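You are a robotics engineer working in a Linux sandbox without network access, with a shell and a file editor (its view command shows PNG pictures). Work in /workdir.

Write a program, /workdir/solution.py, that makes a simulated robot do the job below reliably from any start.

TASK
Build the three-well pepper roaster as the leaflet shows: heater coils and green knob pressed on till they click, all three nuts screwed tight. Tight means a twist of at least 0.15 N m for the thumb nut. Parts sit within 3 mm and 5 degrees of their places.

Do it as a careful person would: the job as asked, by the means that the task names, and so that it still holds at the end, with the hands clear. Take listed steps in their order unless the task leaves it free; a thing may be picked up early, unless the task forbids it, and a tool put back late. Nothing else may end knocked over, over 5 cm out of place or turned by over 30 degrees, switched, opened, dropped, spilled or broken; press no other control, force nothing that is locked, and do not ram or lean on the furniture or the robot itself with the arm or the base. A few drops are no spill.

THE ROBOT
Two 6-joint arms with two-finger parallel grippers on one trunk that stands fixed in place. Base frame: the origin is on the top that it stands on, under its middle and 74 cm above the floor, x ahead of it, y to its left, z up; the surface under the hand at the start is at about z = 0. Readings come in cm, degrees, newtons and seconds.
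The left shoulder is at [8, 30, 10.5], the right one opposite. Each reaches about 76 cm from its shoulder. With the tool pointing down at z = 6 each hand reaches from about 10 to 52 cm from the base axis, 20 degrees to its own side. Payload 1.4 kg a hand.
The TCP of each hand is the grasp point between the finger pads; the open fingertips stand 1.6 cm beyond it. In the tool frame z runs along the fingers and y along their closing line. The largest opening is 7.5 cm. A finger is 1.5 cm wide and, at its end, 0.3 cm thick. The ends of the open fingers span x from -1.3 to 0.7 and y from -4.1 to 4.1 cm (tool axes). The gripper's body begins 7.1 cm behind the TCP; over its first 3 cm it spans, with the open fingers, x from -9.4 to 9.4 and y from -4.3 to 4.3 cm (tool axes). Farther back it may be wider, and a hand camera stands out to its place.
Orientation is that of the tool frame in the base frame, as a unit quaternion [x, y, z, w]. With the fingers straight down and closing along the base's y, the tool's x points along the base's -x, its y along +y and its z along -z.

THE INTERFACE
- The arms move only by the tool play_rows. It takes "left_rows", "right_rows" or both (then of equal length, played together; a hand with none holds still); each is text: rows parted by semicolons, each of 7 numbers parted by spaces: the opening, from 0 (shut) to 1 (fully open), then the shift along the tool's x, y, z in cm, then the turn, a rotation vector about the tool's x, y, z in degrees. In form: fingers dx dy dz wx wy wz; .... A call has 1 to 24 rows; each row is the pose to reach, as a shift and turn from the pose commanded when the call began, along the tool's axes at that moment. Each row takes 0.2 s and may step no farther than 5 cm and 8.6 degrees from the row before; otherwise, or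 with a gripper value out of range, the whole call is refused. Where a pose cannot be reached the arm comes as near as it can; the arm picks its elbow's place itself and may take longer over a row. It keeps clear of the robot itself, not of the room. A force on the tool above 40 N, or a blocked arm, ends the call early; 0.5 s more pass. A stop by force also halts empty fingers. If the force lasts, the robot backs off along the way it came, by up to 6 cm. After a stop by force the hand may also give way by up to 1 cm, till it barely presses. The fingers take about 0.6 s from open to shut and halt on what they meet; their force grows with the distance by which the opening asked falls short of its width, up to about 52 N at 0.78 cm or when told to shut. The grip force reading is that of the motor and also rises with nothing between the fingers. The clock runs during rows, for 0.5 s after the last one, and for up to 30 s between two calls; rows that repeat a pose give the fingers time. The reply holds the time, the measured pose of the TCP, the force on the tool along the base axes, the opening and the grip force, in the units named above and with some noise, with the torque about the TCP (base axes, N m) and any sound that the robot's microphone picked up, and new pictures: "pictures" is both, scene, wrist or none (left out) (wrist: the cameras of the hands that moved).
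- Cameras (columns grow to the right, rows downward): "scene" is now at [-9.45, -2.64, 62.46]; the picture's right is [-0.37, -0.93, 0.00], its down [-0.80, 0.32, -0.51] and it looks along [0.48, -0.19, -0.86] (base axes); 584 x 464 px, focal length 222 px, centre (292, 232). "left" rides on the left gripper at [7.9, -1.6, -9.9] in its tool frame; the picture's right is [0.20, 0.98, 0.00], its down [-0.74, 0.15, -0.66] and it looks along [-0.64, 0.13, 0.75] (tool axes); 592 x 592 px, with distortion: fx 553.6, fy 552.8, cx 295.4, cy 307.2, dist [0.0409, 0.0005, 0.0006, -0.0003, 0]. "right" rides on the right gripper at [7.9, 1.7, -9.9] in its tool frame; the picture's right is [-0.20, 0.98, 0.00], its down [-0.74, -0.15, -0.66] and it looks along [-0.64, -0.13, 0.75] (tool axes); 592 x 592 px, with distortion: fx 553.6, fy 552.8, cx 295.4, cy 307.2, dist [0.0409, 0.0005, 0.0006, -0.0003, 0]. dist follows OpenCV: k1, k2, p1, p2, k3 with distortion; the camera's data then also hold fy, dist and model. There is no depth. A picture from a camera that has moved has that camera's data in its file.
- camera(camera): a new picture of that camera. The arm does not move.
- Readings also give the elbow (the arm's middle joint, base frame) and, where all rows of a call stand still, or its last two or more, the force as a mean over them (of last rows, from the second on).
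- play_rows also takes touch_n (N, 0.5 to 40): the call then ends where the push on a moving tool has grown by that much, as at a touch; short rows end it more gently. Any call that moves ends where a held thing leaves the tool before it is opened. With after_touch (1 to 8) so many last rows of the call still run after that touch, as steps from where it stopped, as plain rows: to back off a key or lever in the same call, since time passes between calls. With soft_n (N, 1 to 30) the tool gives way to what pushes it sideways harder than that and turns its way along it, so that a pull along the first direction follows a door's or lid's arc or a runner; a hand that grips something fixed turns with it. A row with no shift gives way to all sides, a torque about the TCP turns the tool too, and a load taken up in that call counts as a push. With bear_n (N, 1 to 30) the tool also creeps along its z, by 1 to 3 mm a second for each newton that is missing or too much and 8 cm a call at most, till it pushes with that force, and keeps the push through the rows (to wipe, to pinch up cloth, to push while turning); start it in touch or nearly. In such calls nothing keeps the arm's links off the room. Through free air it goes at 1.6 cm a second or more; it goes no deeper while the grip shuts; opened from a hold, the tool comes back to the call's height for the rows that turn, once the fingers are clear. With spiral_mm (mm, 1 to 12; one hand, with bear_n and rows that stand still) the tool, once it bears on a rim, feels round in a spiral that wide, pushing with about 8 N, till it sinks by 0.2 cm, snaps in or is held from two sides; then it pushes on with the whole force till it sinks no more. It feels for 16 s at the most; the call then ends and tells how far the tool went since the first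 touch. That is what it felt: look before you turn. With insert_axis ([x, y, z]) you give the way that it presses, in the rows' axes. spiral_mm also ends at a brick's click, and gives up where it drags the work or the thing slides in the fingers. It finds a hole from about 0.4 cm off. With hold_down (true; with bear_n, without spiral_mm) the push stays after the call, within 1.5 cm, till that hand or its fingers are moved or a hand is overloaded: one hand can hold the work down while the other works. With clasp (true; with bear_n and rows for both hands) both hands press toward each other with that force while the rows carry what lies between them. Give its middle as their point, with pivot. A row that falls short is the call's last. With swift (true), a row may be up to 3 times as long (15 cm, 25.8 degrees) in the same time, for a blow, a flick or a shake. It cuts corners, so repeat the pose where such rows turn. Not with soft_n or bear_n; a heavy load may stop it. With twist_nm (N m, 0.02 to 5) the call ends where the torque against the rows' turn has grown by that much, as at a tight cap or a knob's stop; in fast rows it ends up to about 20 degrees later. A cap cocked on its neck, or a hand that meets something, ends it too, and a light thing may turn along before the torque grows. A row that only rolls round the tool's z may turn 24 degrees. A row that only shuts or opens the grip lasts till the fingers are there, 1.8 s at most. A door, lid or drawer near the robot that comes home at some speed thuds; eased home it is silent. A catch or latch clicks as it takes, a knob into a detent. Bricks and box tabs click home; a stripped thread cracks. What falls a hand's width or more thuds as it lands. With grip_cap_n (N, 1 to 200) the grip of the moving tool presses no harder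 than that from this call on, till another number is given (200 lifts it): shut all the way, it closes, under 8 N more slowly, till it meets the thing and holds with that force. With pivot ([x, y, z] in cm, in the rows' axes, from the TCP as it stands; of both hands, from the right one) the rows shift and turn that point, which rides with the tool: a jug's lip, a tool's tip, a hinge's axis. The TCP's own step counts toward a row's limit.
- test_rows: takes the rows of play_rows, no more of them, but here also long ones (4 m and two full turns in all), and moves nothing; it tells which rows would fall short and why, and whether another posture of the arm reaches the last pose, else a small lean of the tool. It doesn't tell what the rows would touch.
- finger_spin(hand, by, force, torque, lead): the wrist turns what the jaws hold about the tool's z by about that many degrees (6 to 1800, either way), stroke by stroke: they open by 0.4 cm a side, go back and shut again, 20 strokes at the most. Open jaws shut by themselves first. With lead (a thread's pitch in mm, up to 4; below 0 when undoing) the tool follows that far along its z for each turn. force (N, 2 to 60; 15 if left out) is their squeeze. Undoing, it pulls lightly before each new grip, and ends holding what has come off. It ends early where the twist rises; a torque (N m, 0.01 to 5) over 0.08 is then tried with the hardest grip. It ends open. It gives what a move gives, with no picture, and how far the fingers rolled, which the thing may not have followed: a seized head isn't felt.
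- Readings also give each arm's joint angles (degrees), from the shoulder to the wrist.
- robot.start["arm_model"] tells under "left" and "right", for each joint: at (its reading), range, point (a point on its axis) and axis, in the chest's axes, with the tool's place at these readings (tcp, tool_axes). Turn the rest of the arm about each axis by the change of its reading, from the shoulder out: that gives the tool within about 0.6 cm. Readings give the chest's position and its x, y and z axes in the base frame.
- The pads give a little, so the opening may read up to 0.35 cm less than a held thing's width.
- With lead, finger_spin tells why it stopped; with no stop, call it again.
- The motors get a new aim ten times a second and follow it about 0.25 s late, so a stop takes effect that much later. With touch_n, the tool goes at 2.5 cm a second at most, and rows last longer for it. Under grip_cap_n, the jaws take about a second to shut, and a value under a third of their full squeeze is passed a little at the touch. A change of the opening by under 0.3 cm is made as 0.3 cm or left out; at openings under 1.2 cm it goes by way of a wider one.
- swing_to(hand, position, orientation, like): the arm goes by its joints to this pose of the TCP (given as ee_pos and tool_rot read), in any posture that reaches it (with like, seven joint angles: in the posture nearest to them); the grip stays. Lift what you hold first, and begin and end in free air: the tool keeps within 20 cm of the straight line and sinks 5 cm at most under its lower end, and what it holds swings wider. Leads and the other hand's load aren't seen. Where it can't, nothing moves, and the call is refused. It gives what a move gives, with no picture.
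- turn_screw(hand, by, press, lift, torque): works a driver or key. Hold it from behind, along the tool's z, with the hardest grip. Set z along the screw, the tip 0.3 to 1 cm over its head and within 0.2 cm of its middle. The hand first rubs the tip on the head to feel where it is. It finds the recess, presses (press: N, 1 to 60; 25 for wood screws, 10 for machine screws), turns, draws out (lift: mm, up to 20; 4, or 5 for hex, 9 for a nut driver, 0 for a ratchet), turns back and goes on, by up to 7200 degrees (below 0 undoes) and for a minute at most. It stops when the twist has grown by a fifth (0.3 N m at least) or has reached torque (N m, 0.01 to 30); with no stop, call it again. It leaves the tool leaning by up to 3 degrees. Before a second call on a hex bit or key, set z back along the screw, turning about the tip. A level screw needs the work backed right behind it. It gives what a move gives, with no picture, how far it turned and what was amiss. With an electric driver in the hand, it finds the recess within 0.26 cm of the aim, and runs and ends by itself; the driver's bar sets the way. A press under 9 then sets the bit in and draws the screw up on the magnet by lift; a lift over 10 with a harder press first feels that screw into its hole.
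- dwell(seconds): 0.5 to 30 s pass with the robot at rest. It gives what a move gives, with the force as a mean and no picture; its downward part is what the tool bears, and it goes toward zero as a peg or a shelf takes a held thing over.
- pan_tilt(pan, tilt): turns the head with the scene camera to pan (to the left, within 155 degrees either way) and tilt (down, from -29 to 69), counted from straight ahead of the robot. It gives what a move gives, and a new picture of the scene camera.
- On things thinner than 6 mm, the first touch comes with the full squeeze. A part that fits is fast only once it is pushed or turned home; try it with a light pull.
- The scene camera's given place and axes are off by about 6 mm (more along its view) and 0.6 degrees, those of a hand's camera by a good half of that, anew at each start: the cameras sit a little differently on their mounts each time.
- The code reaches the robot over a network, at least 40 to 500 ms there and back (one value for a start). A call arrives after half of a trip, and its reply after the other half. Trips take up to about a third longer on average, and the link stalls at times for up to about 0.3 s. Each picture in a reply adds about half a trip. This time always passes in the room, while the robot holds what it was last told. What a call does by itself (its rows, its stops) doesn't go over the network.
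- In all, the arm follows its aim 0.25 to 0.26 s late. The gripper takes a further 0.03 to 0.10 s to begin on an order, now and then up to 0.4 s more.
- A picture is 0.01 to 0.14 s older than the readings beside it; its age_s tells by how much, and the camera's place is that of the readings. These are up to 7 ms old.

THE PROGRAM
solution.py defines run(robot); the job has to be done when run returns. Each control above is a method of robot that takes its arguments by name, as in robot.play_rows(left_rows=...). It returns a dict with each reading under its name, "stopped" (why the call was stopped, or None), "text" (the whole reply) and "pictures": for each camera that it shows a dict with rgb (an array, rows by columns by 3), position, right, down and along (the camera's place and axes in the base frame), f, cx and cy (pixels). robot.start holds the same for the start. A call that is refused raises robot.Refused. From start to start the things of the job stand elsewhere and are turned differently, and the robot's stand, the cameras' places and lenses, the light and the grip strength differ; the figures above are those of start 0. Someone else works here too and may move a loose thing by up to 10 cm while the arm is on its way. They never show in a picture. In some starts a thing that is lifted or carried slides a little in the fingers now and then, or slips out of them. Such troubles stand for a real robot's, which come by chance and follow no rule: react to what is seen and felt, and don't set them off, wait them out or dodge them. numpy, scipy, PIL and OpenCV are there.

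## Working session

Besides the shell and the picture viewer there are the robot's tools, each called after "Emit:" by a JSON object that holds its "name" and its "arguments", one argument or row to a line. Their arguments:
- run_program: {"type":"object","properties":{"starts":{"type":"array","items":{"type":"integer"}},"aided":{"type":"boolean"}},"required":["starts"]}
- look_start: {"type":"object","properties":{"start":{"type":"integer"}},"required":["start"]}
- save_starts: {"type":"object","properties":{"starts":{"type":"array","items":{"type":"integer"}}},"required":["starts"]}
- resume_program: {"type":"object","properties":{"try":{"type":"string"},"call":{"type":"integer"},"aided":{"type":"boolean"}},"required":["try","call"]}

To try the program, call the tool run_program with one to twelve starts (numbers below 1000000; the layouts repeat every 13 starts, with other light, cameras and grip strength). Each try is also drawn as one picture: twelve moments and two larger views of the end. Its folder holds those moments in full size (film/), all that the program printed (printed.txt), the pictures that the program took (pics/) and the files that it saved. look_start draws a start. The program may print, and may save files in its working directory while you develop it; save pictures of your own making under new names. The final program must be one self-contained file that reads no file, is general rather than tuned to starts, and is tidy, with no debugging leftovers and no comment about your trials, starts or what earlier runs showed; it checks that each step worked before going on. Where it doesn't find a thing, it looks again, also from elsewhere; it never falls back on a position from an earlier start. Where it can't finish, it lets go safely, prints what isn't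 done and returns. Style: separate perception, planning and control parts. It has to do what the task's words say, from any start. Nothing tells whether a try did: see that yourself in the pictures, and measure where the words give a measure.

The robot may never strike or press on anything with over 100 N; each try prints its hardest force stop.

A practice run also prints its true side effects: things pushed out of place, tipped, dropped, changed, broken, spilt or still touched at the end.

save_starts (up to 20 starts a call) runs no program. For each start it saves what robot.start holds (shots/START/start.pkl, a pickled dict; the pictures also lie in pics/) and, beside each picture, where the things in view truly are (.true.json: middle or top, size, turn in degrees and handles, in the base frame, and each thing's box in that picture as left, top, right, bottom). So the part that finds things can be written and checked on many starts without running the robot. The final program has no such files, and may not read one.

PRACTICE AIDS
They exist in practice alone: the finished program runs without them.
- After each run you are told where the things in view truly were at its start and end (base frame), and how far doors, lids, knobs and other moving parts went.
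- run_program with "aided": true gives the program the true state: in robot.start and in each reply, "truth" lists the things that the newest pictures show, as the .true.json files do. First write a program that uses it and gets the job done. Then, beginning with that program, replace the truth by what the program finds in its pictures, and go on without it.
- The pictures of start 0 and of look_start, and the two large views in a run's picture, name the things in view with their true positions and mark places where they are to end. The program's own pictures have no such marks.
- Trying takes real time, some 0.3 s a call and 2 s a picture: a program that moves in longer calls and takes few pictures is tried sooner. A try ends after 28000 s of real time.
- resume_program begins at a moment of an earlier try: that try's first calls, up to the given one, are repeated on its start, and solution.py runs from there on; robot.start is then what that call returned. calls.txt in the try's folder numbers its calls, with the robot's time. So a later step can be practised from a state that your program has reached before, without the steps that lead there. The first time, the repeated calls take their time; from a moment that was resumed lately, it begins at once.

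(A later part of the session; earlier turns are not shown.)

Emit:
{"name": "run_program", "arguments": {
  "starts": [0,1,2,4,6,7,8,9,10,11,12],
  "aided": true
}}

```text
start 0: the program ran to its end; ended at 3191 s after 1133 calls; force stops 0; side effects: none; picture: runs/028_start0/film.png
truly, at the start (base frame, cm): roaster base middle [28.4, -25.0, 7.8], turned -90.0 degrees; clay well middle [48.3, -16.6, 5.6], turned -75.0 degrees; clay well middle [38.5, -0.8, 5.6], turned -93.0 degrees; clay well middle [38.9, 10.8, 5.6], turned -110.0 degrees; roaster shell middle [43.9, -48.7, 5.6], turned -88.0 degrees; roaster top plate middle [26.6, -68.1, 1.4], turned -58.0 degrees; well lid middle [10.6, -9.7, 1.6], turned -56.0 degrees; well lid middle [9.8, 1.8, 1.6], turned -70.0 degrees; well lid middle [14.1, 15.3, 1.6], turned -100.0 degrees; heater coil middle [33.7, -10.1, 3.7], turned -96.0 degrees; heater coil middle [28.5, 0.9, 3.7], turned -80.0 degrees; heater coil middle [28.8, 14.5, 3.7], turned -98.0 degrees; thumb nut middle [19.7, -36.8, 0.7], turned -115.0 degrees; green knob middle [19.2, -14.0, 0.9], turned -111.0 degrees; leaflet middle [65.3, -15.7, 13.3], turned -92.0 degrees
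truly, at the end (base frame, cm): roaster base middle [28.4, -25.0, 7.8], turned -90.0 degrees; roaster shell middle [30.5, -25.0, 8.0], turned -35.0 degrees; roaster top plate middle [30.6, -25.0, 15.0], turned 150.0 degrees; well lid middle [35.1, -24.9, 15.3], turned -119.0 degrees; well lid middle [28.4, -29.0, 15.3], turned -131.0 degrees; well lid middle [28.3, -20.9, 15.3], turned -156.0 degrees; thumb nut middle [34.0, -18.9, 14.7], turned -63.0 degrees; thumb nut middle [34.0, -31.0, 14.7], turned -70.0 degrees; thumb nut middle [23.5, -25.0, 14.7], turned -19.0 degrees; green knob middle [19.0, -25.0, 3.1], turned -48.0 degrees
Setback: the fingers do not get round the coil.
  [27 t=93] recover coil [(7.5, [28.6, 13.6, 6.0])]
  [45] lose lid [14.14 14.88 -0.  ]
  [45] lose coil [28.77 14.13  0.  ]
Setback: the coil is not where it was.
  [45 t=156] recover coil [(7.5, [28.7, 14.2, 7.4])]
  [63] lose lid [9.72 1.54 0.  ]
  [132] lose lid [14.19 15.03  0.  ]
  [132] lose coil [28.53  0.58 -0.  ]
Setback: the coil is not where it was.
  [132 t=404] recover coil [(7.5, [28.4, 0.7, 13.5])]
Setback: the fingers do not get round the well.
  [199 t=608] recover well [(7.5, [38.7, 10.0, 9.1])]
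Setback: the right arm cannot set the plate down.
  [341 t=1018] recover plate [(1.5, [26.1, -67.7, 4.0])]
Setback: the right arm cannot set the plate down.
  [342 t=1023] recover plate [(1.5, [26.2, -67.8, 20.0])]
  [810] lose lid [9.76 1.57 0.  ]
Setback: the lid is not where it was.
  [810 t=2215] recover lid [(3.92, [9.6, 1.1, 3.5])]
  [854] lose lid [10.48 -9.85 -0.  ]
Setback: the lid is not where it was.
  [854 t=2354] recover lid [(3.8, [10.5, -10.1, 3.4])]
  [902] lose lid [10.56 -9.9   0.  ]
Setback: the lid is not where it was.
  [902 t=2508] recover lid [(3.8, [10.3, -10.4, 3.5])]
The roaster is built.
end call 1133 t=3191 cpu=251

start 1: the program ran to its end; ended at 1671 s after 592 calls; force stops 0; side effects: none; picture: runs/028_start1/film.png
truly, at the start (base frame, cm): roaster base middle [28.4, -15.0, 7.8], turned -90.0 degrees; clay well middle [42.5, 1.4, 5.6], turned -103.0 degrees; clay well middle [43.6, 11.3, 5.6], turned -101.0 degrees; clay well middle [38.6, 20.8, 5.6], turned -77.0 degrees; roaster shell middle [38.5, -40.3, 5.6], turned -109.0 degrees; roaster top plate middle [18.6, -54.0, 1.4], turned -68.0 degrees; well lid middle [14.7, 1.0, 1.6], turned -125.0 degrees; well lid middle [19.0, 11.0, 1.6], turned -99.0 degrees; well lid middle [10.8, 11.4, 1.6], turned -91.0 degrees; heater coil middle [28.4, 2.2, 3.7], turned -82.0 degrees; heater coil middle [31.4, 12.1, 3.7], turned -91.0 degrees; heater coil middle [29.2, 23.5, 3.7], turned -90.0 degrees; thumb nut middle [12.8, -16.1, 0.7], turned -78.0 degrees; thumb nut middle [13.9, -28.8, 0.7], turned -118.0 degrees; thumb nut middle [22.3, -33.5, 0.7], turned -109.0 degrees; green knob middle [13.5, -8.2, 0.9], turned -83.0 degrees
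truly, at the end (base frame, cm): roaster base middle [28.4, -15.0, 7.8], turned -90.0 degrees; clay well middle [35.1, -15.0, 8.8], turned -114.0 degrees; clay well middle [28.3, -18.9, 8.8], turned -110.0 degrees; clay well middle [28.6, 7.5, 5.6], turned -102.0 degrees; roaster shell middle [38.5, -40.3, 5.6], turned -109.0 degrees; roaster top plate middle [18.6, -54.0, 1.4], turned -68.0 degrees; well lid middle [14.7, 1.0, 1.6], turned -125.0 degrees; well lid middle [19.0, 11.0, 1.6], turned -99.0 degrees; well lid middle [10.8, 11.4, 1.6], turned -91.0 degrees; heater coil middle [28.2, -19.0, 6.9], turned -178.0 degrees; heater coil middle [35.1, -15.0, 6.9], turned -32.0 degrees; heater coil middle [29.5, -10.3, 7.1], turned -88.0 degrees; thumb nut middle [12.8, -16.1, 0.7], turned -78.0 degrees; thumb nut middle [13.9, -28.8, 0.7], turned -118.0 degrees; thumb nut middle [22.3, -33.5, 0.7], turned -109.0 degrees; green knob middle [13.5, -8.2, 0.9], turned -83.0 degrees
t 0
   [452] sink well gate 7.4 False from [0.02 0.02 7.72] to [ 0.33  0.16  7.48  1.06 -1.42 -0.19] TRUE [28.3, -10.8] [10.9, 22.1] tilt 0
   [457] sink well gate 7.4 False from [-0.03  0.    7.7 ] to [ 0.41  0.4   7.47  1.28 -1.76  0.3 ] TRUE [28.2, -11.1] [10.9, 22.1] tilt 0
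Setback: the well does not go in.
  [459 t=1307] recover well [(5.93, [28.5, -11.7, 21.3])]
Setback: the right arm did not get to its goal.
  [471 t=1341] recover well []
   [492] sink well gate 7.4 False from [ 0.01 -0.02  7.67] to [ 0.63  0.48  7.54  1.33 -1.8   0.02] TRUE [28.3, -11.0] [10.8, 22.0] tilt 0
   [498] sink well gate 7.4 False from [ 0.01 -0.04  7.83] to [ 0.53  0.35  7.52  1.29 -1.65  0.09] TRUE [28.2, -11.0] [11.0, 22.2] tilt 0
   [506] sink well gate 7.4 False from [ 0.05 -0.01  7.78] to [ 0.6   0.35  7.54  1.07 -1.57  0.14] TRUE [28.5, -11.0] [10.9, 22.1] tilt 0
   [511] sink well gate 7.4 False from [-0.01 -0.01  7.74] to [ 0.37  0.37  7.52  1.22 -1.53  0.15] TRUE [28.1, -11.0] [10.9, 22.1] tilt 0
   [516] sink well gate 7.4 False from [ 0.   -0.01  7.75] to [ 0.57  0.41  7.54  1.27 -1.87  0.06] TRUE [28.3, -10.8] [10.9, 22.1] tilt 0
   [523] sink well gate 7.4 False from [0.   0.03 7.78] to [ 0.56  0.4   7.54  1.4  -1.72 -0.05] TRUE [28.3, -11.1] [10.9, 22.2] tilt 0
Setback: the well does not go in.
  [525 t=1481] recover well [(5.93, [28.5, -11.7, 21.5])]
   [538] sink well gate 7.4 False from [ 0.02 -0.02  7.78] to [ 0.56  0.35  7.52  1.29 -1.7  -0.12] TRUE [28.3, -11.0] [10.9, 22.2] tilt 0
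   [546] sink well gate 7.4 False from [0.08 0.01 7.75] to [ 0.57  0.4   7.54  1.29 -1.69  0.12] TRUE [28.3, -10.9] [10.9, 22.1] tilt 0
   [551] sink well gate 7.4 False from [0.01 0.03 7.76] to [ 0.51  0.44  7.52  1.29 -1.57  0.16] TRUE [28.4, -10.9] [10.9, 22.1] tilt 0
   [556] sink well gate 7.4 False from [ 0.01 -0.02  7.75] to [ 0.53  0.4   7.52  1.23 -1.56  0.12] TRUE [28.1, -11.0] [10.9, 22.1] tilt 0
   [564] sink well gate 7.4 False from [-0.03  0.07  7.8 ] to [ 0.48  0.49  7.55  1.3  -1.57  0.33] TRUE [28.2, -10.7] [10.9, 22.2] tilt 0
   [577] sink well gate 7.4 False from [-0.03 -0.01  7.74] to [ 0.69  0.53  7.53  1.46 -1.78  0.11] TRUE [28.2, -11.1] [10.8, 22.1] tilt 0
Setback: the well does not go in.
  [579 t=1635] recover well [(5.9, [28.6, -11.7, 21.5])]
Setback: the right arm did not get to its goal.
STOPPED 590 the step with the well cannot be finished
Not fitted: 1 well(s), 1 shell(s), 1 plate(s), 3 nut(s), 3 lid(s), 1 knob(s).
end call 592 t=1671 cpu=127

start 2: the program ran to its end; ended at 2768 s after 1010 calls; force stops 0; side effects: none; picture: runs/028_start2/film.png
truly, at the start (base frame, cm): roaster base middle [26.4, -24.6, 7.8], turned -92.0 degrees; clay well middle [42.5, -7.6, 5.6], turned -90.0 degrees; clay well middle [43.0, 1.7, 5.6], turned -109.0 degrees; clay well middle [38.4, 14.3, 5.6], turned -90.0 degrees; roaster shell middle [40.0, -48.7, 5.6], turned -105.0 degrees; roaster top plate middle [23.2, -64.6, 1.4], turned -57.0 degrees; well lid middle [20.9, -8.5, 1.6], turned -109.0 degrees; well lid middle [12.4, 2.0, 1.6], turned -102.0 degrees; well lid middle [11.6, 12.0, 1.6], turned -75.0 degrees; heater coil middle [32.3, -7.1, 3.7], turned -94.0 degrees; heater coil middle [33.9, 2.6, 3.7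], turned -92.0 degrees; heater coil middle [28.9, 12.5, 3.7], turned -89.0 degrees; green knob middle [17.1, -17.1, 0.9], turned -87.0 degrees; leaflet middle [65.0, -20.7, 13.3], turned -95.0 degrees
truly, at the end (base frame, cm): roaster base middle [26.4, -24.6, 7.8], turned -92.0 degrees; clay well middle [26.2, -28.6, 8.8], turned -117.0 degrees; clay well middle [33.2, -24.8, 8.8], turned -134.0 degrees; clay well middle [26.4, -20.6, 8.8], turned -118.0 degrees; roaster shell middle [28.6, -24.7, 8.0], turned -54.0 degrees; roaster top plate middle [28.5, -24.6, 15.0], turned 28.0 degrees; well lid middle [20.9, -8.5, 1.6], turned -109.0 degrees; well lid middle [26.2, -28.6, 15.3], turned -175.0 degrees; well lid middle [11.6, 12.0, 1.6], turned -75.0 degrees; heater coil middle [17.3, -13.9, 3.4], turned -125.0 degrees; thumb nut middle [32.3, -18.7, 14.7], turned -178.0 degrees; thumb nut middle [31.8, -30.8, 14.7], turned -142.0 degrees; thumb nut middle [21.6, -24.4, 14.7], turned -55.0 degrees; green knob middle [15.5, -18.2, 0.9], turned -90.0 degrees
  0.32] TRUE [26.3, -20.5] [3.3, 11.3] tilt 5
   [93] sink coil gate 0.7 False from [-0.07 -0.04  1.01] to [-0.03 -0.21  0.91 -0.92 -0.13 -0.19] TRUE [26.3, -20.4] [3.3, 11.2] tilt 4
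   [102] sink coil gate 0.7 False from [0.01 0.06 0.9 ] to [ 0.09 -0.11  0.86 -0.51 -0.39 -0.41] TRUE [26.3, -20.5] [3.3, 11.0] tilt 2
Setback: the coil does not go in.
  [104 t=354] recover coil [(6.83, [26.1, -20.3, 10.7])]
   [116] sink coil gate 0.7 False from [ 0.02 -0.03  1.04] to [ 0.04 -0.17  0.95 -0.95 -0.33  0.05] TRUE [26.3, -20.5] [3.4, 11.1] tilt 2
   [130] sink coil gate 0.7 False from [ 0.03 -0.04  1.03] to [ 0.16 -0.12  0.89 -0.28 -0.39  0.2 ] TRUE [26.3, -20.5] [3.5, 11.0] tilt 1
  [150 t=514] stopped in row 5 (left hand): the arm was blocked; the commanded pose is now the measured one
  [151 t=517] stopped in row 8 (left hand): the arm was blocked; the commanded pose is now the measured one
  [152 t=520] heard: snap | stopped in row 9 (left hand): the arm was blocked; the commanded pose is now the measured one
  [158 t=534] heard: pop
Setback: the left arm did not get to its goal.
  [159 t=536] recover coil []
Setback: the fingers do not get round the well.
  [239 t=750] recover well [(7.5, [38.2, 13.7, 9.5])]
  [856] lose lid [20.78 -8.68 -0.  ]
Setback: the lid is not where it was.
  [856 t=2306] recover lid [(3.62, [20.5, -9.0, 5.5])]
  [866] lose knob [ 16.92 -17.2    0.  ]
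  [896] lose lid [20.81 -8.63 -0.  ]
Setback: the lid is not where it was.
  [896 t=2423] recover lid [(3.77, [20.7, -8.9, 5.4])]
  [921] lose lid [20.86 -8.7  -0.  ]
Setback: the lid is not where it was.
  [921 t=2505] recover lid [(3.77, [20.7, -9.2, 5.4])]
  [936] lose lid [20.82 -8.61 -0.  ]
Setback: the lid is not where it was.
  [936 t=2550] recover lid [(3.77, [20.6, -8.9, 5.3])]
  [950] lose lid [20.85 -8.58 -0.  ]
Setback: the lid is not where it was.
  [950 t=2592] recover lid [(3.77, [20.6, -9.0, 5.4])]
  [966] lose lid [20.83 -8.58 -0.  ]
Setback: the lid is not where it was.
  [966 t=2638] recover lid [(3.77, [20.6, -8.8, 3.4])]
  [978] lose lid [20.85 -8.59 -0.  ]
Setback: the lid is not where it was.
  [978 t=2675] recover lid [(3.77, [20.7, -9.1, 8.8])]
  [992] lose lid [20.87 -8.57 -0.  ]
Setback: the lid is not where it was.
  [992 t=2716] recover lid [(3.77, [20.5, -9.2, 5.3])]
  [1007] lose lid [20.89 -8.57 -0.  ]
Setback: the lid is not where it was.
STOPPED 1007 the step with the lid cannot be finished
Not fitted: 2 lid(s), 1 knob(s).
end call 1010 t=2768 cpu=268

start 4: the program ran to its end; ended at 2390 s after 844 calls; force stops 0; side effects: none; picture: runs/028_start4/film.png
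truly, at the start (base frame, cm): roaster base middle [30.0, 5.5, 7.8], turned -88.0 degrees; clay well middle [40.5, 22.3, 5.6], turned -86.0 degrees; clay well middle [38.0, 32.6, 5.6], turned -94.0 degrees; clay well middle [39.9, 43.9, 5.6], turned -70.0 degrees; roaster shell middle [40.5, -20.7, 5.6], turned -70.0 degrees; roaster top plate middle [27.5, -36.8, 1.4], turned -72.0 degrees; well lid middle [6.5, 12.6, 1.6], turned -66.0 degrees; well lid middle [20.4, 32.9, 1.6], turned -109.0 degrees; well lid middle [13.6, 41.5, 1.6], turned -91.0 degrees; heater coil middle [30.9, 21.1, 3.7], turned -97.0 degrees; heater coil middle [29.4, 30.8, 3.7], turned -92.0 degrees; thumb nut middle [13.5, 3.3, 0.7], turned -85.0 degrees; thumb nut middle [14.2, -3.5, 0.7], turned -116.0 degrees; thumb nut middle [12.1, -16.0, 0.7], turned -117.0 degrees; green knob middle [14.7, 14.5, 0.9], turned -103.0 degrees; leaflet middle [63.1, 15.9, 13.3], turned -85.0 degrees
truly, at the end (base frame, cm): roaster base middle [30.0, 5.5, 7.8], turned -88.0 degrees; clay well middle [29.9, 1.4, 8.8], turned -127.0 degrees; clay well middle [29.6, 9.5, 8.8], turned -150.0 degrees; clay well middle [36.8, 5.7, 8.8], turned -158.0 degrees; roaster shell middle [32.2, 5.5, 8.0], turned -54.0 degrees; roaster top plate middle [32.1, 5.6, 15.0], turned 32.0 degrees; well lid middle [6.5, 12.6, 1.6], turned -66.0 degrees; well lid middle [20.4, 32.9, 1.6], turned -109.0 degrees; well lid middle [13.6, 41.5, 1.6], turned -91.0 degrees; heater coil middle [36.7, 5.7, 6.9], turned -177.0 degrees; thumb nut middle [13.5, 3.3, 0.7], turned -85.0 degrees; thumb nut middle [14.2, -3.5, 0.7], turned -116.0 degrees; thumb nut middle [35.9, -0.4, 14.7], turned -103.0 degrees; green knob middle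 [14.7, 14.5, 0.9], turned -103.0 degrees
anded pose is now the measured one
Setback: the left arm was stopped in row 14 (left hand): the held thing left the tool; the commanded pose is now the measured one.
  [560 t=1672] recover nut [(0.0, [35.9, 2.3, 17.2])]
  [572 t=1705] stopped in row 6 (left hand): the held thing left the tool; the commanded pose is now the measured one
Setback: the left arm was stopped in row 6 (left hand): the held thing left the tool; the commanded pose is now the measured one.
  [572 t=1705] recover nut [(0.0, [34.9, 1.0, 17.2])]
  [583 t=1735] stopped in row 10 (left hand): the held thing left the tool; the commanded pose is now the measured one
Setback: the left arm was stopped in row 10 (left hand): the held thing left the tool; the commanded pose is now the measured one.
  [583 t=1735] recover nut [(0.03, [36.1, 0.8, 17.1])]
Setback: the nut did not get tight.
  [765 t=2177] recover nut [(3.98, [36.5, 1.7, 16.3])]
  [776 t=2211] stopped in row 7 (left hand): the held thing left the tool; the commanded pose is now the measured one
Setback: the left arm was stopped in row 7 (left hand): the held thing left the tool; the commanded pose is now the measured one.
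  [776 t=2211] recover nut [(0.0, [34.7, 1.9, 17.0])]
  [794 t=2258] stopped in row 8 (left hand): the held thing left the tool; the commanded pose is now the measured one
Setback: the left arm was stopped in row 8 (left hand): the held thing left the tool; the commanded pose is now the measured one.
  [794 t=2258] recover nut [(0.0, [34.9, 2.0, 17.0])]
  [805 t=2287] stopped in row 7 (left hand): the held thing left the tool; the commanded pose is now the measured one
Setback: the left arm was stopped in row 7 (left hand): the held thing left the tool; the commanded pose is now the measured one.
  [805 t=2287] recover nut [(0.0, [34.9, 1.8, 17.1])]
  [828 t=2346] stopped in row 7 (left hand): the held thing left the tool; the commanded pose is now the measured one
Setback: the left arm was stopped in row 7 (left hand): the held thing left the tool; the commanded pose is now the measured one.
  [828 t=2346] recover nut [(0.0, [34.7, 2.0, 17.0])]
  [840 t=2381] stopped in row 18 (left hand): the held thing left the tool; the commanded pose is now the measured one
Setback: the left arm was stopped in row 18 (left hand): the held thing left the tool; the commanded pose is now the measured one.
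STOPPED 840 the step with the nut cannot be finished
Not fitted: 3 nut(s), 3 lid(s), 1 knob(s).
end call 844 t=2390 cpu=146

start 6: the program ran to its end; ended at 2474 s after 788 calls; force stops 0; side effects: none; picture: runs/028_start6/film.png
truly, at the start (base frame, cm): roaster base middle [28.4, -15.0, 7.8], turned -90.0 degrees; clay well middle [44.9, -8.7, 5.6], turned -100.0 degrees; clay well middle [45.9, 9.3, 5.6], turned -124.0 degrees; clay well middle [42.7, 20.1, 5.6], turned -107.0 degrees; roaster shell middle [40.5, -38.0, 5.6], turned -89.0 degrees; roaster top plate middle [21.3, -54.7, 1.4], turned -63.0 degrees; well lid middle [26.7, -0.2, 1.6], turned -97.0 degrees; well lid middle [15.1, 1.8, 1.6], turned -95.0 degrees; well lid middle [11.2, 11.7, 1.6], turned -104.0 degrees; heater coil middle [36.3, 1.0, 3.7], turned -89.0 degrees; heater coil middle [27.9, 11.0, 3.7], turned -92.0 degrees; heater coil middle [28.2, 26.4, 3.7], turned -98.0 degrees; thumb nut middle [12.6, -17.2, 0.7], turned -68.0 degrees; thumb nut middle [26.2, -35.2, 0.7], turned -125.0 degrees; green knob middle [15.0, -10.3, 0.9], turned -108.0 degrees; leaflet middle [62.2, -26.7, 13.3], turned -92.0 degrees
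truly, at the end (base frame, cm): roaster base middle [28.4, -15.0, 7.8], turned -90.0 degrees; clay well middle [32.3, 7.6, 5.6], turned -92.0 degrees; clay well middle [35.0, -15.0, 8.8], turned -115.0 degrees; clay well middle [28.2, -19.0, 8.8], turned -177.0 degrees; roaster shell middle [40.5, -38.0, 5.6], turned -89.0 degrees; roaster top plate middle [21.3, -54.7, 1.4], turned -63.0 degrees; well lid middle [26.7, -0.2, 1.6], turned -97.0 degrees; well lid middle [15.1, 1.8, 1.6], turned -95.0 degrees; well lid middle [11.2, 11.7, 1.6], turned -104.0 degrees; heater coil middle [35.1, -15.0, 6.9], turned -70.0 degrees; heater coil middle [28.2, -19.0, 6.9], turned 168.0 degrees; heater coil middle [29.2, -10.4, 7.0], turned 132.0 degrees; green knob middle [15.0, -10.3, 0.9], turned -108.0 degrees
7.81] to [ 0.53 -0.79  7.64 -1.94 -1.24  0.  ] TRUE [28.2, -11.0] [10.9, 22.2] tilt 0
   [612] sink well gate 7.4 False from [-0.04 -0.01  7.66] to [ 0.44 -0.71  7.66 -1.68 -1.04  0.05] TRUE [28.2, -10.9] [10.8, 22.0] tilt 0
   [622] sink well gate 7.4 False from [0.03 0.03 7.82] to [ 0.48 -0.71  7.69 -1.82 -1.18  0.14] TRUE [28.3, -11.1] [10.9, 22.2] tilt 0
Setback: the well does not go in.
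  [624 t=1946] recover well [(5.86, [29.1, -12.0, 21.6])]
   [655] sink well gate 7.4 False from [0.01 0.06 7.75] to [ 0.34 -0.41  7.61 -1.43 -1.07 -0.09] TRUE [28.3, -11.0] [10.9, 22.2] tilt 1
   [671] sink well gate 7.4 False from [-0.01  0.05  7.81] to [ 0.22 -0.39  7.61 -1.29 -0.91 -0.18] TRUE [28.2, -11.0] [10.9, 22.2] tilt 1
   [679] sink well gate 7.4 False from [ 0.01 -0.05  7.88] to [ 0.35 -0.64  7.64 -1.64 -0.95  0.01] TRUE [28.4, -11.1] [11.0, 22.3] tilt 1
   [686] sink well gate 7.4 False from [0.06 0.04 7.78] to [ 0.32 -0.45  7.64 -1.43 -0.97 -0.1 ] TRUE [28.2, -11.0] [10.9, 22.2] tilt 1
   [697] sink well gate 7.4 False from [-0.05  0.01  7.71] to [ 0.3  -0.45  7.63 -1.13 -0.76  0.05] TRUE [28.2, -10.9] [10.8, 22.1] tilt 1
   [708] sink well gate 7.4 False from [0.   0.01 7.73] to [ 0.25 -0.45  7.62 -1.24 -0.87 -0.11] TRUE [28.3, -11.2] [10.8, 22.1] tilt 1
Setback: the well does not go in.
  [710 t=2219] recover well [(5.86, [29.0, -11.9, 21.9])]
   [719] sink well gate 7.4 False from [-0.01 -0.04  7.74] to [ 0.3  -0.38  7.6  -1.43 -1.13  0.01] TRUE [28.2, -11.1] [10.9, 22.2] tilt 1
   [726] sink well gate 7.4 False from [-0.02  0.03  7.71] to [ 0.29 -0.43  7.6  -1.3  -0.89  0.07] TRUE [28.2, -11.0] [10.8, 22.1] tilt 1
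   [734] sink well gate 7.4 False from [0.   0.02 7.67] to [ 0.41 -0.61  7.64 -1.55 -0.91  0.05] TRUE [28.4, -11.0] [10.8, 22.1] tilt 1
   [749] sink well gate 7.4 False from [ 0.03 -0.05  7.74] to [ 0.27 -0.44  7.61 -1.19 -0.78 -0.19] TRUE [28.2, -11.1] [10.8, 22.2] tilt 1
   [759] sink well gate 7.4 False from [-0.02 -0.    7.67] to [ 0.32 -0.63  7.63 -1.63 -1.01 -0.1 ] TRUE [28.3, -10.9] [10.8, 22.1] tilt 1
   [774] sink well gate 7.4 False from [-0.02  0.03  7.68] to [ 0.21 -0.49  7.61 -1.48 -0.9  -0.07] TRUE [28.3, -11.2] [10.8, 22.1] tilt 1
Setback: the well does not go in.
  [776 t=2438] recover well [(5.86, [29.0, -11.7, 21.5])]
Setback: the left arm did not get to its goal.
STOPPED 787 the step with the well cannot be finished
Not fitted: 1 well(s), 1 shell(s), 1 plate(s), 3 nut(s), 3 lid(s), 1 knob(s).
end call 788 t=2473 cpu=172

start 7: the program ran to its end; ended at 3114 s after 1169 calls; force stops 0; side effects: none; picture: runs/028_start7/film.png
truly, at the start (base frame, cm): roaster base middle [28.4, -25.0, 7.8], turned -90.0 degrees; clay well middle [40.2, -8.4, 5.6], turned -107.0 degrees; clay well middle [37.9, 2.2, 5.6], turned -95.0 degrees; clay well middle [39.5, 12.6, 5.6], turned -117.0 degrees; roaster shell middle [39.0, -50.4, 5.6], turned -97.0 degrees; roaster top plate middle [21.3, -61.7, 1.4], turned -86.0 degrees; well lid middle [16.2, -8.8, 1.6], turned -114.0 degrees; well lid middle [17.9, 2.2, 1.6], turned -101.0 degrees; well lid middle [9.8, 13.2, 1.6], turned -90.0 degrees; heater coil middle [28.3, -8.4, 3.7], turned -88.0 degrees; heater coil middle [28.6, 1.2, 3.7], turned -82.0 degrees; heater coil middle [29.8, 16.6, 3.7], turned -103.0 degrees; thumb nut middle [18.0, -37.4, 0.7], turned -89.0 degrees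; green knob middle [13.7, -21.5, 0.9], turned -108.0 degrees; leaflet middle [60.5, -16.0, 13.3], turned -101.0 degrees
truly, at the end (base frame, cm): roaster base middle [28.4, -25.0, 7.8], turned -90.0 degrees; clay well middle [35.2, -24.9, 8.8], turned -135.0 degrees; clay well middle [28.3, -28.9, 8.8], turned -130.0 degrees; clay well middle [28.2, -21.0, 8.8], turned -145.0 degrees; roaster shell middle [30.5, -24.9, 8.0], turned -40.0 degrees; roaster top plate middle [30.5, -25.0, 15.0], turned 150.0 degrees; well lid middle [28.3, -29.0, 15.3], turned -170.0 degrees; well lid middle [28.2, -21.0, 15.3], turned -144.0 degrees; well lid middle [35.2, -25.0, 15.3], turned -162.0 degrees; heater coil middle [28.2, -29.0, 6.9], turned 29.0 degrees; heater coil middle [35.1, -25.0, 6.9], turned 40.0 degrees; heater coil middle [28.2, -21.0, 6.9], turned -115.0 degrees; thumb nut middle [34.0, -18.9, 14.7], turned -30.0 degrees; thumb nut middle [34.0, -31.0, 14.7], turned 169.0 degrees; thumb nut middle [23.5, -25.0, 14.7], turned -2.0 degrees; green knob middle [19.0, -25.0, 3.1], turned -78.0 degrees
  survey t=84 missing []  UNMATCHED nut [ 13.2 -31.6]
  [99] lose lid [17.99  2.2  -0.  ]
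  [99] lose coil [28.51 -8.24  0.  ]
Setback: the coil is not where it was.
  [99 t=290] recover coil [(7.49, [28.4, -8.1, 7.1])]
Setback: the right arm cannot set the plate down.
  [284 t=810] recover plate [(1.52, [21.9, -60.7, 4.2])]
Setback: the right arm cannot set the plate down.
  [285 t=814] recover plate [(1.52, [21.8, -60.6, 20.8])]
  [487] lose nut [ 15.69 -47.93   0.  ]
Setback: the nut is not where it was.
  [487 t=1317] recover nut [(4.03, [15.6, -47.4, 7.3])]
  [638 t=1668] right hand out of reach, approached as far as the arm can: row 18 (row 18: the arm would meet the robot's body; short by 0.3 cm and 1.0 degrees)
  [640 t=1671] right hand out of reach, approached as far as the arm can: row 6 (row 6: the arm would meet the robot's body; short by 0.4 cm and 0.0 degrees)
  [850] lose lid [17.96  2.23 -0.  ]
Setback: the lid is not where it was.
  [850 t=2210] recover lid [(3.76, [17.7, 1.8, 3.4])]
Setback: a lid is not to be found.
  [896 t=2338] recover lid []
Setback: a lid is not to be found.
  [935 t=2445] recover lid [(7.49, [18.2, 13.3, 24.3])]
  [978] lose lid [17.76  2.14 -0.  ]
Setback: the lid is not where it was.
  [978 t=2572] recover lid [(3.76, [17.5, 1.5, 3.3])]
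Setback: a lid is not to be found.
  [1021 t=2691] recover lid []
  [1080] lose knob [ 13.93 -21.46   0.  ]
Setback: the knob is not where it was.
  [1080 t=2855] recover knob [(4.36, [14.1, -21.1, 2.1])]
  [1101] lose knob [ 13.95 -21.55  -0.  ]
Setback: the knob is not where it was.
  [1101 t=2922] recover knob [(4.36, [14.0, -21.1, 2.1])]
  [1121] lose knob [ 13.98 -21.54  -0.  ]
Setback: the knob is not where it was.
  [1121 t=2987] recover knob [(4.36, [14.2, -21.2, 2.1])]
The roaster is built.
end call 1169 t=3114 cpu=266

start 8: the program ran to its end; ended at 3407 s after 1185 calls; force stops 0; side effects: none; picture: runs/028_start8/film.png
truly, at the start (base frame, cm): roaster base middle [32.6, 5.5, 7.8], turned -91.0 degrees; clay well middle [41.4, 21.9, 5.6], turned -86.0 degrees; clay well middle [37.9, 29.9, 5.6], turned -96.0 degrees; clay well middle [47.8, 34.8, 5.6], turned -101.0 degrees; roaster shell middle [34.1, -16.4, 5.6], turned -87.0 degrees; roaster top plate middle [22.1, -31.3, 1.4], turned -86.0 degrees; well lid middle [18.2, 23.4, 1.6], turned -72.0 degrees; well lid middle [16.4, 32.8, 1.6], turned -78.0 degrees; well lid middle [14.8, 42.6, 1.6], turned -76.0 degrees; heater coil middle [29.4, 20.6, 3.7], turned -92.0 degrees; heater coil middle [28.7, 30.7, 3.7], turned -105.0 degrees; heater coil middle [32.5, 43.6, 3.7], turned -60.0 degrees; thumb nut middle [17.6, -7.1, 0.7], turned -77.0 degrees; thumb nut middle [12.7, -8.1, 0.7], turned -80.0 degrees; thumb nut middle [7.5, -10.5, 0.7], turned -73.0 degrees; green knob middle [15.4, 3.6, 0.9], turned -110.0 degrees
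truly, at the end (base frame, cm): roaster base middle [32.6, 5.5, 7.8], turned -91.0 degrees; clay well middle [32.5, 9.5, 8.8], turned -67.0 degrees; clay well middle [32.4, 1.5, 8.8], turned -174.0 degrees; clay well middle [39.3, 5.4, 8.8], turned -133.0 degrees; roaster shell middle [34.7, 5.4, 8.0], turned -69.0 degrees; roaster top plate middle [34.7, 5.5, 15.0], turned 29.0 degrees; well lid middle [32.4, 1.5, 15.3], turned -118.0 degrees; well lid middle [32.5, 9.4, 15.3], turned 32.0 degrees; well lid middle [39.3, 5.4, 15.3], turned -125.0 degrees; heater coil middle [39.3, 5.4, 6.9], turned -167.0 degrees; thumb nut middle [27.7, 5.6, 14.7], turned -104.0 degrees; thumb nut middle [38.1, -0.6, 14.7], turned -122.0 degrees; thumb nut middle [38.2, 11.5, 14.7], turned -24.0 degrees; green knob middle [23.2, 5.6, 3.1], turned -90.0 degrees
n row 13 (left hand): the held thing left the tool; the commanded pose is now the measured one.
  [617 t=1723] recover nut [(0.0, [27.7, 4.2, 15.9])]
Setback: the left arm has no clear way.
  [668 t=1840] recover nut [(3.63, [27.0, 6.1, 18.5])]
  [813] lose lid [17.92 23.53 -0.  ]
  [813] lose lid [16.14 32.92  0.  ]
Setback: the lid is not where it was.
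  [813 t=2220] recover lid [(3.93, [16.7, 33.2, 8.5])]
  [836] lose lid [18.03 23.56  0.  ]
  [836] lose lid [16.16 32.95  0.  ]
Setback: the lid is not where it was.
  [836 t=2292] recover lid [(3.81, [16.5, 33.2, 8.7])]
  [852] lose lid [17.96 23.56  0.  ]
  [852] lose lid [16.11 32.9   0.  ]
Setback: the lid is not where it was.
  [852 t=2345] recover lid [(3.81, [16.3, 33.1, 8.7])]
  [868] lose lid [17.93 23.56  0.  ]
  [868] lose lid [16.08 32.95  0.  ]
Setback: the lid is not where it was.
  [868 t=2398] recover lid [(3.81, [16.7, 32.8, 8.7])]
  [889] lose lid [16.1  32.89  0.  ]
Setback: the lid is not where it was.
  [889 t=2467] recover lid [(3.81, [16.0, 32.9, 3.4])]
  [905] lose lid [17.92 23.55  0.  ]
  [905] lose lid [16.09 32.88  0.  ]
Setback: the lid is not where it was.
  [905 t=2520] recover lid [(3.81, [16.4, 32.9, 8.6])]
  [921] lose lid [17.92 23.56  0.  ]
  [921] lose lid [16.09 32.89  0.  ]
Setback: the lid is not where it was.
  [921 t=2571] recover lid [(3.81, [16.1, 33.1, 8.7])]
  [1022] lose knob [15.24  3.89  0.  ]
Setback: the knob is not where it was.
  [1022 t=2889] recover knob [(4.44, [15.1, 3.9, 2.0])]
  [1040] lose knob [15.26  3.78  0.  ]
Setback: the knob is not where it was.
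  [1040 t=2946] recover knob [(4.41, [15.3, 3.4, 2.2])]
  [1056] lose knob [15.21  3.77  0.  ]
Setback: the knob is not where it was.
  [1056 t=3001] recover knob [(4.44, [14.9, 4.1, 7.3])]
  [1069] lose knob [15.25  3.7  -0.  ]
Setback: the knob is not where it was.
  [1069 t=3045] recover knob [(4.41, [15.0, 3.3, 5.9])]
  [1089] lose knob [15.22  3.76 -0.  ]
Setback: the knob is not where it was.
  [1089 t=3113] recover knob [(4.44, [15.1, 3.9, 2.2])]
  [1102] lose knob [15.26  3.71 -0.  ]
Setback: the knob is not where it was.
  [1102 t=3157] recover knob [(4.41, [15.1, 3.3, 7.3])]
  [1122] lose knob [15.24  3.76 -0.  ]
Setback: the knob is not where it was.
  [1122 t=3225] recover knob [(4.44, [15.0, 4.0, 2.2])]
  [1141] lose knob [15.29  3.77 -0.  ]
Setback: the knob is not where it was.
  [1141 t=3289] recover knob [(4.41, [15.2, 3.3, 2.1])]
The roaster is built.
end call 1185 t=3407 cpu=392

start 9: the program ran to its end; ended at 1489 s after 514 calls; force stops 0; side effects: none; picture: runs/028_start9/film.png
truly, at the start (base frame, cm): roaster base middle [27.1, -24.7, 7.8], turned -90.0 degrees; clay well middle [42.7, -10.4, 5.6], turned -90.0 degrees; clay well middle [38.6, 2.0, 5.6], turned -71.0 degrees; clay well middle [40.7, 15.0, 5.6], turned -59.0 degrees; roaster shell middle [36.5, -49.0, 5.6], turned -98.0 degrees; roaster top plate middle [18.0, -65.8, 1.4], turned -103.0 degrees; well lid middle [7.6, -15.1, 1.6], turned -119.0 degrees; well lid middle [18.2, 2.1, 1.6], turned -118.0 degrees; well lid middle [20.4, 12.5, 1.6], turned -103.0 degrees; heater coil middle [33.5, -8.0, 3.7], turned -82.0 degrees; heater coil middle [28.8, 3.0, 3.7], turned -87.0 degrees; heater coil middle [30.6, 14.7, 3.7], turned -97.0 degrees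; thumb nut middle [16.0, -46.5, 0.7], turned -113.0 degrees; green knob middle [18.3, -18.8, 0.9], turned -117.0 degrees; leaflet middle [59.9, -18.2, 13.3], turned -94.0 degrees
truly, at the end (base frame, cm): roaster base middle [27.1, -24.7, 7.8], turned -90.0 degrees; clay well middle [27.0, -28.7, 8.8], turned -106.0 degrees; clay well middle [35.3, 11.0, 3.0], turned -161.0 degrees; clay well middle [26.9, -20.7, 8.8], turned -84.0 degrees; roaster shell middle [36.5, -49.0, 5.6], turned -98.0 degrees; roaster top plate middle [18.0, -65.8, 1.4], turned -103.0 degrees; well lid middle [7.6, -15.1, 1.6], turned -119.0 degrees; well lid middle [18.2, 2.1, 1.6], turned -118.0 degrees; well lid middle [20.4, 12.5, 1.6], turned -103.0 degrees; heater coil middle [26.9, -28.7, 6.9], turned -70.0 degrees; heater coil middle [33.8, -24.7, 6.9], turned -169.0 degrees; heater coil middle [26.9, -20.7, 6.9], turned -161.0 degrees; thumb nut middle [23.4, -36.3, 0.7], turned -86.0 degrees; thumb nut middle [12.9, -37.3, 0.7], turned -123.0 degrees; thumb nut middle [16.0, -46.5, 0.7], turned -113.0 degrees; green knob middle [18.3, -18.8, 0.9], turned -117.0 degrees
  [198 t=560] heard: thud | stopped in row 10 (right hand): the held thing left the tool; the commanded pose is now the measured one
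Setback: the right arm was stopped in row 10 (right hand): the held thing left the tool; the commanded pose is now the measured one.
  [198 t=560] recover well [(0.0, [39.3, -1.5, 28.6])]
  [198] lose well [41.67  0.45 19.24]
  [209] lose lid [18.63  2.18 -0.  ]
  [213] lose lid [  7.79 -14.88   0.  ]
Setback: a well is not to be found.
  [245 t=695] recover well []
Setback: a well is not to be found.
  [277 t=785] recover well [(7.5, [36.5, -71.0, 23.9])]
Setback: a well is not to be found.
  [317 t=899] recover well [(7.5, [8.2, 8.4, 26.7])]
  [318] lose lid [  8.04 -15.01   0.  ]
Setback: a well is not to be found.
  [362 t=1029] recover well [(7.5, [29.3, 22.5, 26.8])]
Setback: a well is not to be found.
  [402 t=1151] recover well []
Setback: a well is not to be found.
  [436 t=1255] recover well [(7.5, [43.2, -69.3, 24.7])]
Setback: a well is not to be found.
  [472 t=1362] recover well [(7.5, [9.7, -12.4, 17.4])]
Setback: a well is not to be found.
STOPPED 512 the step with the well cannot be finished
Not fitted: 1 well(s), 1 shell(s), 1 plate(s), 3 nut(s), 3 lid(s), 1 knob(s).
end call 514 t=1489 cpu=148

start 10: the program ran to its end; ended at 1278 s after 410 calls; force stops 0; side effects: none; picture: runs/028_start10/film.png
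truly, at the start (base frame, cm): roaster base middle [28.5, -14.0, 7.8], turned -90.0 degrees; clay well middle [47.5, -9.8, 5.6], turned -103.0 degrees; clay well middle [43.1, 8.2, 5.6], turned -93.0 degrees; clay well middle [45.9, 18.4, 5.6], turned -81.0 degrees; roaster shell middle [38.8, -37.6, 5.6], turned -82.0 degrees; roaster top plate middle [21.7, -54.4, 1.4], turned -61.0 degrees; well lid middle [9.5, -8.7, 1.6], turned -65.0 degrees; well lid middle [19.3, 3.0, 1.6], turned -64.0 degrees; well lid middle [15.4, 23.8, 1.6], turned -96.0 degrees; heater coil middle [29.7, 1.4, 3.7], turned -81.0 degrees; heater coil middle [33.1, 11.0, 3.7], turned -98.0 degrees; heater coil middle [33.2, 24.1, 3.7], turned -109.0 degrees; thumb nut middle [24.7, -32.3, 0.7], turned -84.0 degrees; thumb nut middle [16.3, -28.9, 0.7], turned -72.0 degrees; thumb nut middle [22.9, -27.8, 0.7], turned -69.0 degrees; green knob middle [18.0, -6.0, 0.9], turned -98.0 degrees
truly, at the end (base frame, cm): roaster base middle [28.5, -14.0, 7.8], turned -90.0 degrees; clay well middle [48.8, -0.9, 3.0], turned 173.0 degrees; clay well middle [28.4, -18.0, 8.8], turned -93.0 degrees; clay well middle [28.4, -10.2, 8.8], turned -125.0 degrees; roaster shell middle [38.8, -37.6, 5.6], turned -82.0 degrees; roaster top plate middle [21.7, -54.4, 1.4], turned -61.0 degrees; well lid middle [9.5, -8.7, 1.6], turned -65.0 degrees; well lid middle [19.3, 3.0, 1.6], turned -64.0 degrees; well lid middle [15.4, 23.8, 1.6], turned -96.0 degrees; heater coil middle [28.3, -18.0, 6.9], turned -15.0 degrees; heater coil middle [28.3, -10.1, 6.9], turned -152.0 degrees; heater coil middle [35.2, -14.0, 6.9], turned -164.0 degrees; thumb nut middle [24.7, -32.3, 0.7], turned -84.0 degrees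; thumb nut middle [16.3, -28.9, 0.7], turned -72.0 degrees; thumb nut middle [22.9, -27.8, 0.7], turned -69.0 degrees; green knob middle [18.0, -6.0, 0.9], turned -98.0 degrees
Setback: the left arm did not get to its goal.
  [187 t=588] recover well []
  [201 t=625] stopped in row 7 (right hand): the held thing left the tool; the commanded pose is now the measured one
Setback: the right arm was stopped in row 7 (right hand): the held thing left the tool; the commanded pose is now the measured one.
  [201 t=625] recover well [(0.0, [46.9, -9.8, 22.3])]
  [201] lose well [48.29 -9.2  12.19]
Setback: a well is not to be found.
  [232 t=727] recover well []
Setback: a well is not to be found.
  [260 t=814] recover well [(7.51, [26.7, 16.0, 26.4])]
Setback: a well is not to be found.
  [290 t=905] recover well [(7.51, [23.0, 19.2, 23.5])]
Setback: a well is not to be found.
  [319 t=996] recover well [(7.51, [26.7, 16.0, 26.5])]
Setback: a well is not to be found.
  [349 t=1088] recover well [(7.51, [23.0, 19.2, 23.5])]
Setback: a well is not to be found.
  [379 t=1180] recover well [(7.51, [23.0, 19.3, 23.5])]
Setback: a well is not to be found.
STOPPED 408 the step with the well cannot be finished
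Not fitted: 1 well(s), 1 shell(s), 1 plate(s), 3 nut(s), 3 lid(s), 1 knob(s).
end call 410 t=1277 cpu=116

start 11: the program ran to its end; ended at 2519 s after 927 calls; force stops 0; side effects: none; picture: runs/028_start11/film.png
truly, at the start (base frame, cm): roaster base middle [30.3, 5.8, 7.8], turned -89.0 degrees; clay well middle [43.1, 21.6, 5.6], turned -78.0 degrees; clay well middle [41.8, 30.8, 5.6], turned -83.0 degrees; clay well middle [38.5, 39.0, 5.6], turned -99.0 degrees; roaster shell middle [38.2, -16.1, 5.6], turned -92.0 degrees; roaster top plate middle [35.5, -35.5, 1.4], turned -68.0 degrees; well lid middle [8.1, 13.1, 1.6], turned -70.0 degrees; well lid middle [20.5, 24.8, 1.6], turned -97.0 degrees; well lid middle [17.8, 43.8, 1.6], turned -112.0 degrees; heater coil middle [30.7, 20.7, 3.7], turned -91.0 degrees; heater coil middle [31.6, 29.8, 3.7], turned -98.0 degrees; thumb nut middle [25.4, -12.3, 0.7], turned -86.0 degrees; thumb nut middle [8.8, -2.3, 0.7], turned -68.0 degrees; thumb nut middle [23.0, -19.3, 0.7], turned -57.0 degrees; green knob middle [13.6, 4.3, 0.9], turned -101.0 degrees; leaflet middle [65.8, 12.4, 13.3], turned -91.0 degrees
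truly, at the end (base frame, cm): roaster base middle [30.3, 5.8, 7.8], turned -89.0 degrees; clay well middle [30.1, 9.7, 8.8], turned -130.0 degrees; roaster shell middle [32.4, 5.8, 8.0], turned -70.0 degrees; roaster top plate middle [32.4, 5.7, 15.0], turned 31.0 degrees; well lid middle [30.1, 9.7, 15.3], turned -53.0 degrees; well lid middle [37.1, 5.9, 15.3], turned -139.0 degrees; well lid middle [30.2, 1.8, 15.3], turned 125.0 degrees; thumb nut middle [25.4, 5.7, 14.7], turned -84.0 degrees; thumb nut middle [36.1, -0.1, 14.7], turned 166.0 degrees; thumb nut middle [35.8, 12.0, 14.7], turned -28.0 degrees; green knob middle [20.9, 5.6, 3.1], turned -178.0 degrees
  [15] lose coil [30.35 20.12  0.  ]
Setback: the coil is not where it was.
  [15 t=54] recover coil [(7.5, [29.9, 20.4, 13.0])]
Setback: the left arm cannot set the coil down.
  [85 t=236] recover coil [(6.93, [30.8, 29.3, 9.3])]
Setback: the left arm cannot set the coil down.
  [86 t=240] recover coil [(6.93, [31.0, 29.3, 25.3])]
Setback: the right arm did not get to its goal.
  [127 t=361] recover well []
Setback: the left arm did not get to its goal.
  [266 t=762] recover plate []
Setback: the left hand is held up.
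  [331 t=970] recover nut [(3.98, [34.3, -1.1, 17.6])]
  [761] lose lid [ 7.97 12.29 -0.01]
Setback: the lid is not where it was.
  [761 t=2024] recover lid [(3.77, [7.7, 12.7, 3.4])]
Setback: the right arm did not get to its goal.
  [769 t=2047] recover lid []
  [832] lose lid [ 7.83 12.5   0.  ]
Setback: the lid is not where it was.
  [832 t=2227] recover lid [(3.78, [7.6, 12.8, 3.5])]
Setback: the right arm has no clear way.
  [890 t=2411] recover knob []
  [924 t=2511] the left forearm leant on something, up to 18 N
The roaster is built.
end call 927 t=2518 cpu=230

start 12: the program ran to its end; ended at 1774 s after 628 calls; force stops 0; side effects: none; picture: runs/028_start12/film.png
truly, at the start (base frame, cm): roaster base middle [28.4, -25.0, 7.8], turned -90.0 degrees; clay well middle [46.3, -17.1, 5.6], turned -115.0 degrees; clay well middle [45.0, -2.5, 5.6], turned -71.0 degrees; clay well middle [38.4, 14.3, 5.6], turned -68.0 degrees; roaster shell middle [41.4, -48.1, 5.6], turned -61.0 degrees; roaster top plate middle [16.7, -61.7, 1.4], turned -76.0 degrees; well lid middle [9.5, -16.8, 1.6], turned -95.0 degrees; well lid middle [18.8, -2.0, 1.6], turned -111.0 degrees; well lid middle [8.7, 10.8, 1.6], turned -123.0 degrees; heater coil middle [32.7, -6.9, 3.7], turned -91.0 degrees; heater coil middle [30.2, 3.2, 3.7], turned -90.0 degrees; heater coil middle [29.2, 14.4, 3.7], turned -90.0 degrees; green knob middle [16.6, -13.7, 0.9], turned -70.0 degrees; leaflet middle [65.9, -27.4, 13.3], turned -90.0 degrees
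truly, at the end (base frame, cm): roaster base middle [28.4, -25.0, 7.8], turned -90.0 degrees; clay well middle [28.3, -21.0, 8.8], turned -102.0 degrees; clay well middle [35.1, -25.0, 8.8], turned -89.0 degrees; clay well middle [28.2, -29.0, 8.8], turned -124.0 degrees; roaster shell middle [30.5, -25.0, 8.0], turned -9.0 degrees; roaster top plate middle [30.5, -25.0, 15.0], turned 30.0 degrees; well lid middle [9.5, -16.8, 1.6], turned -95.0 degrees; well lid middle [18.8, -2.0, 1.6], turned -111.0 degrees; well lid middle [8.7, 10.8, 1.6], turned -123.0 degrees; heater coil middle [28.2, -29.0, 6.9], turned -27.0 degrees; thumb nut middle [34.0, -31.1, 14.7], turned 34.0 degrees; thumb nut middle [11.6, -43.8, 1.2], turned -18.0 degrees; thumb nut middle [23.5, -25.0, 14.7], turned -13.0 degrees; green knob middle [16.6, -13.7, 0.9], turned -70.0 degrees
  [274 t=790] stopped in row 8 (right hand): the held thing left the tool; the commanded pose is now the measured one
Setback: the right arm was stopped in row 8 (right hand): the held thing left the tool; the commanded pose is now the measured one.
  [274 t=790] recover nut [(0.0, [11.8, -40.7, 12.3])]
  [274] lose nut [ 12.35 -40.76  10.27]
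  [437] lose nut [ 21.71 -43.56  -0.  ]
Setback: the nut is not where it was.
  [437 t=1203] recover nut [(3.97, [21.4, -43.3, 7.2])]
Setback: the right arm has no clear way.
  [447 t=1230] recover nut [(7.48, [17.9, -43.3, 17.3])]
Setback: the right arm has no clear way.
  [449 t=1246] recover nut [(7.48, [19.9, -45.4, 23.8])]
Setback: the right arm has no clear way.
  [450 t=1246] recover nut [(7.48, [19.9, -45.4, 23.8])]
Setback: the right arm has no clear way.
  [451 t=1246] recover nut [(7.48, [19.9, -45.4, 23.8])]
Setback: the right arm has no clear way.
  [452 t=1246] recover nut [(7.48, [19.9, -45.4, 23.8])]
  [591] lose nut [ 21.72 -37.1   -0.  ]
Setback: the nut is not where it was.
  [591 t=1649] recover nut [(4.02, [21.4, -36.7, 7.3])]
  [605] lose lid [  9.31 -16.66   0.  ]
  [605] lose knob [ 16.46 -13.71   0.  ]
  [625] lose nut [ 11.14 -44.3    0.  ]
Setback: the nut is not where it was.
STOPPED 625 the step with the nut cannot be finished
Not fitted: 1 nut(s), 3 lid(s), 1 knob(s).
end call 628 t=1773 cpu=228
```

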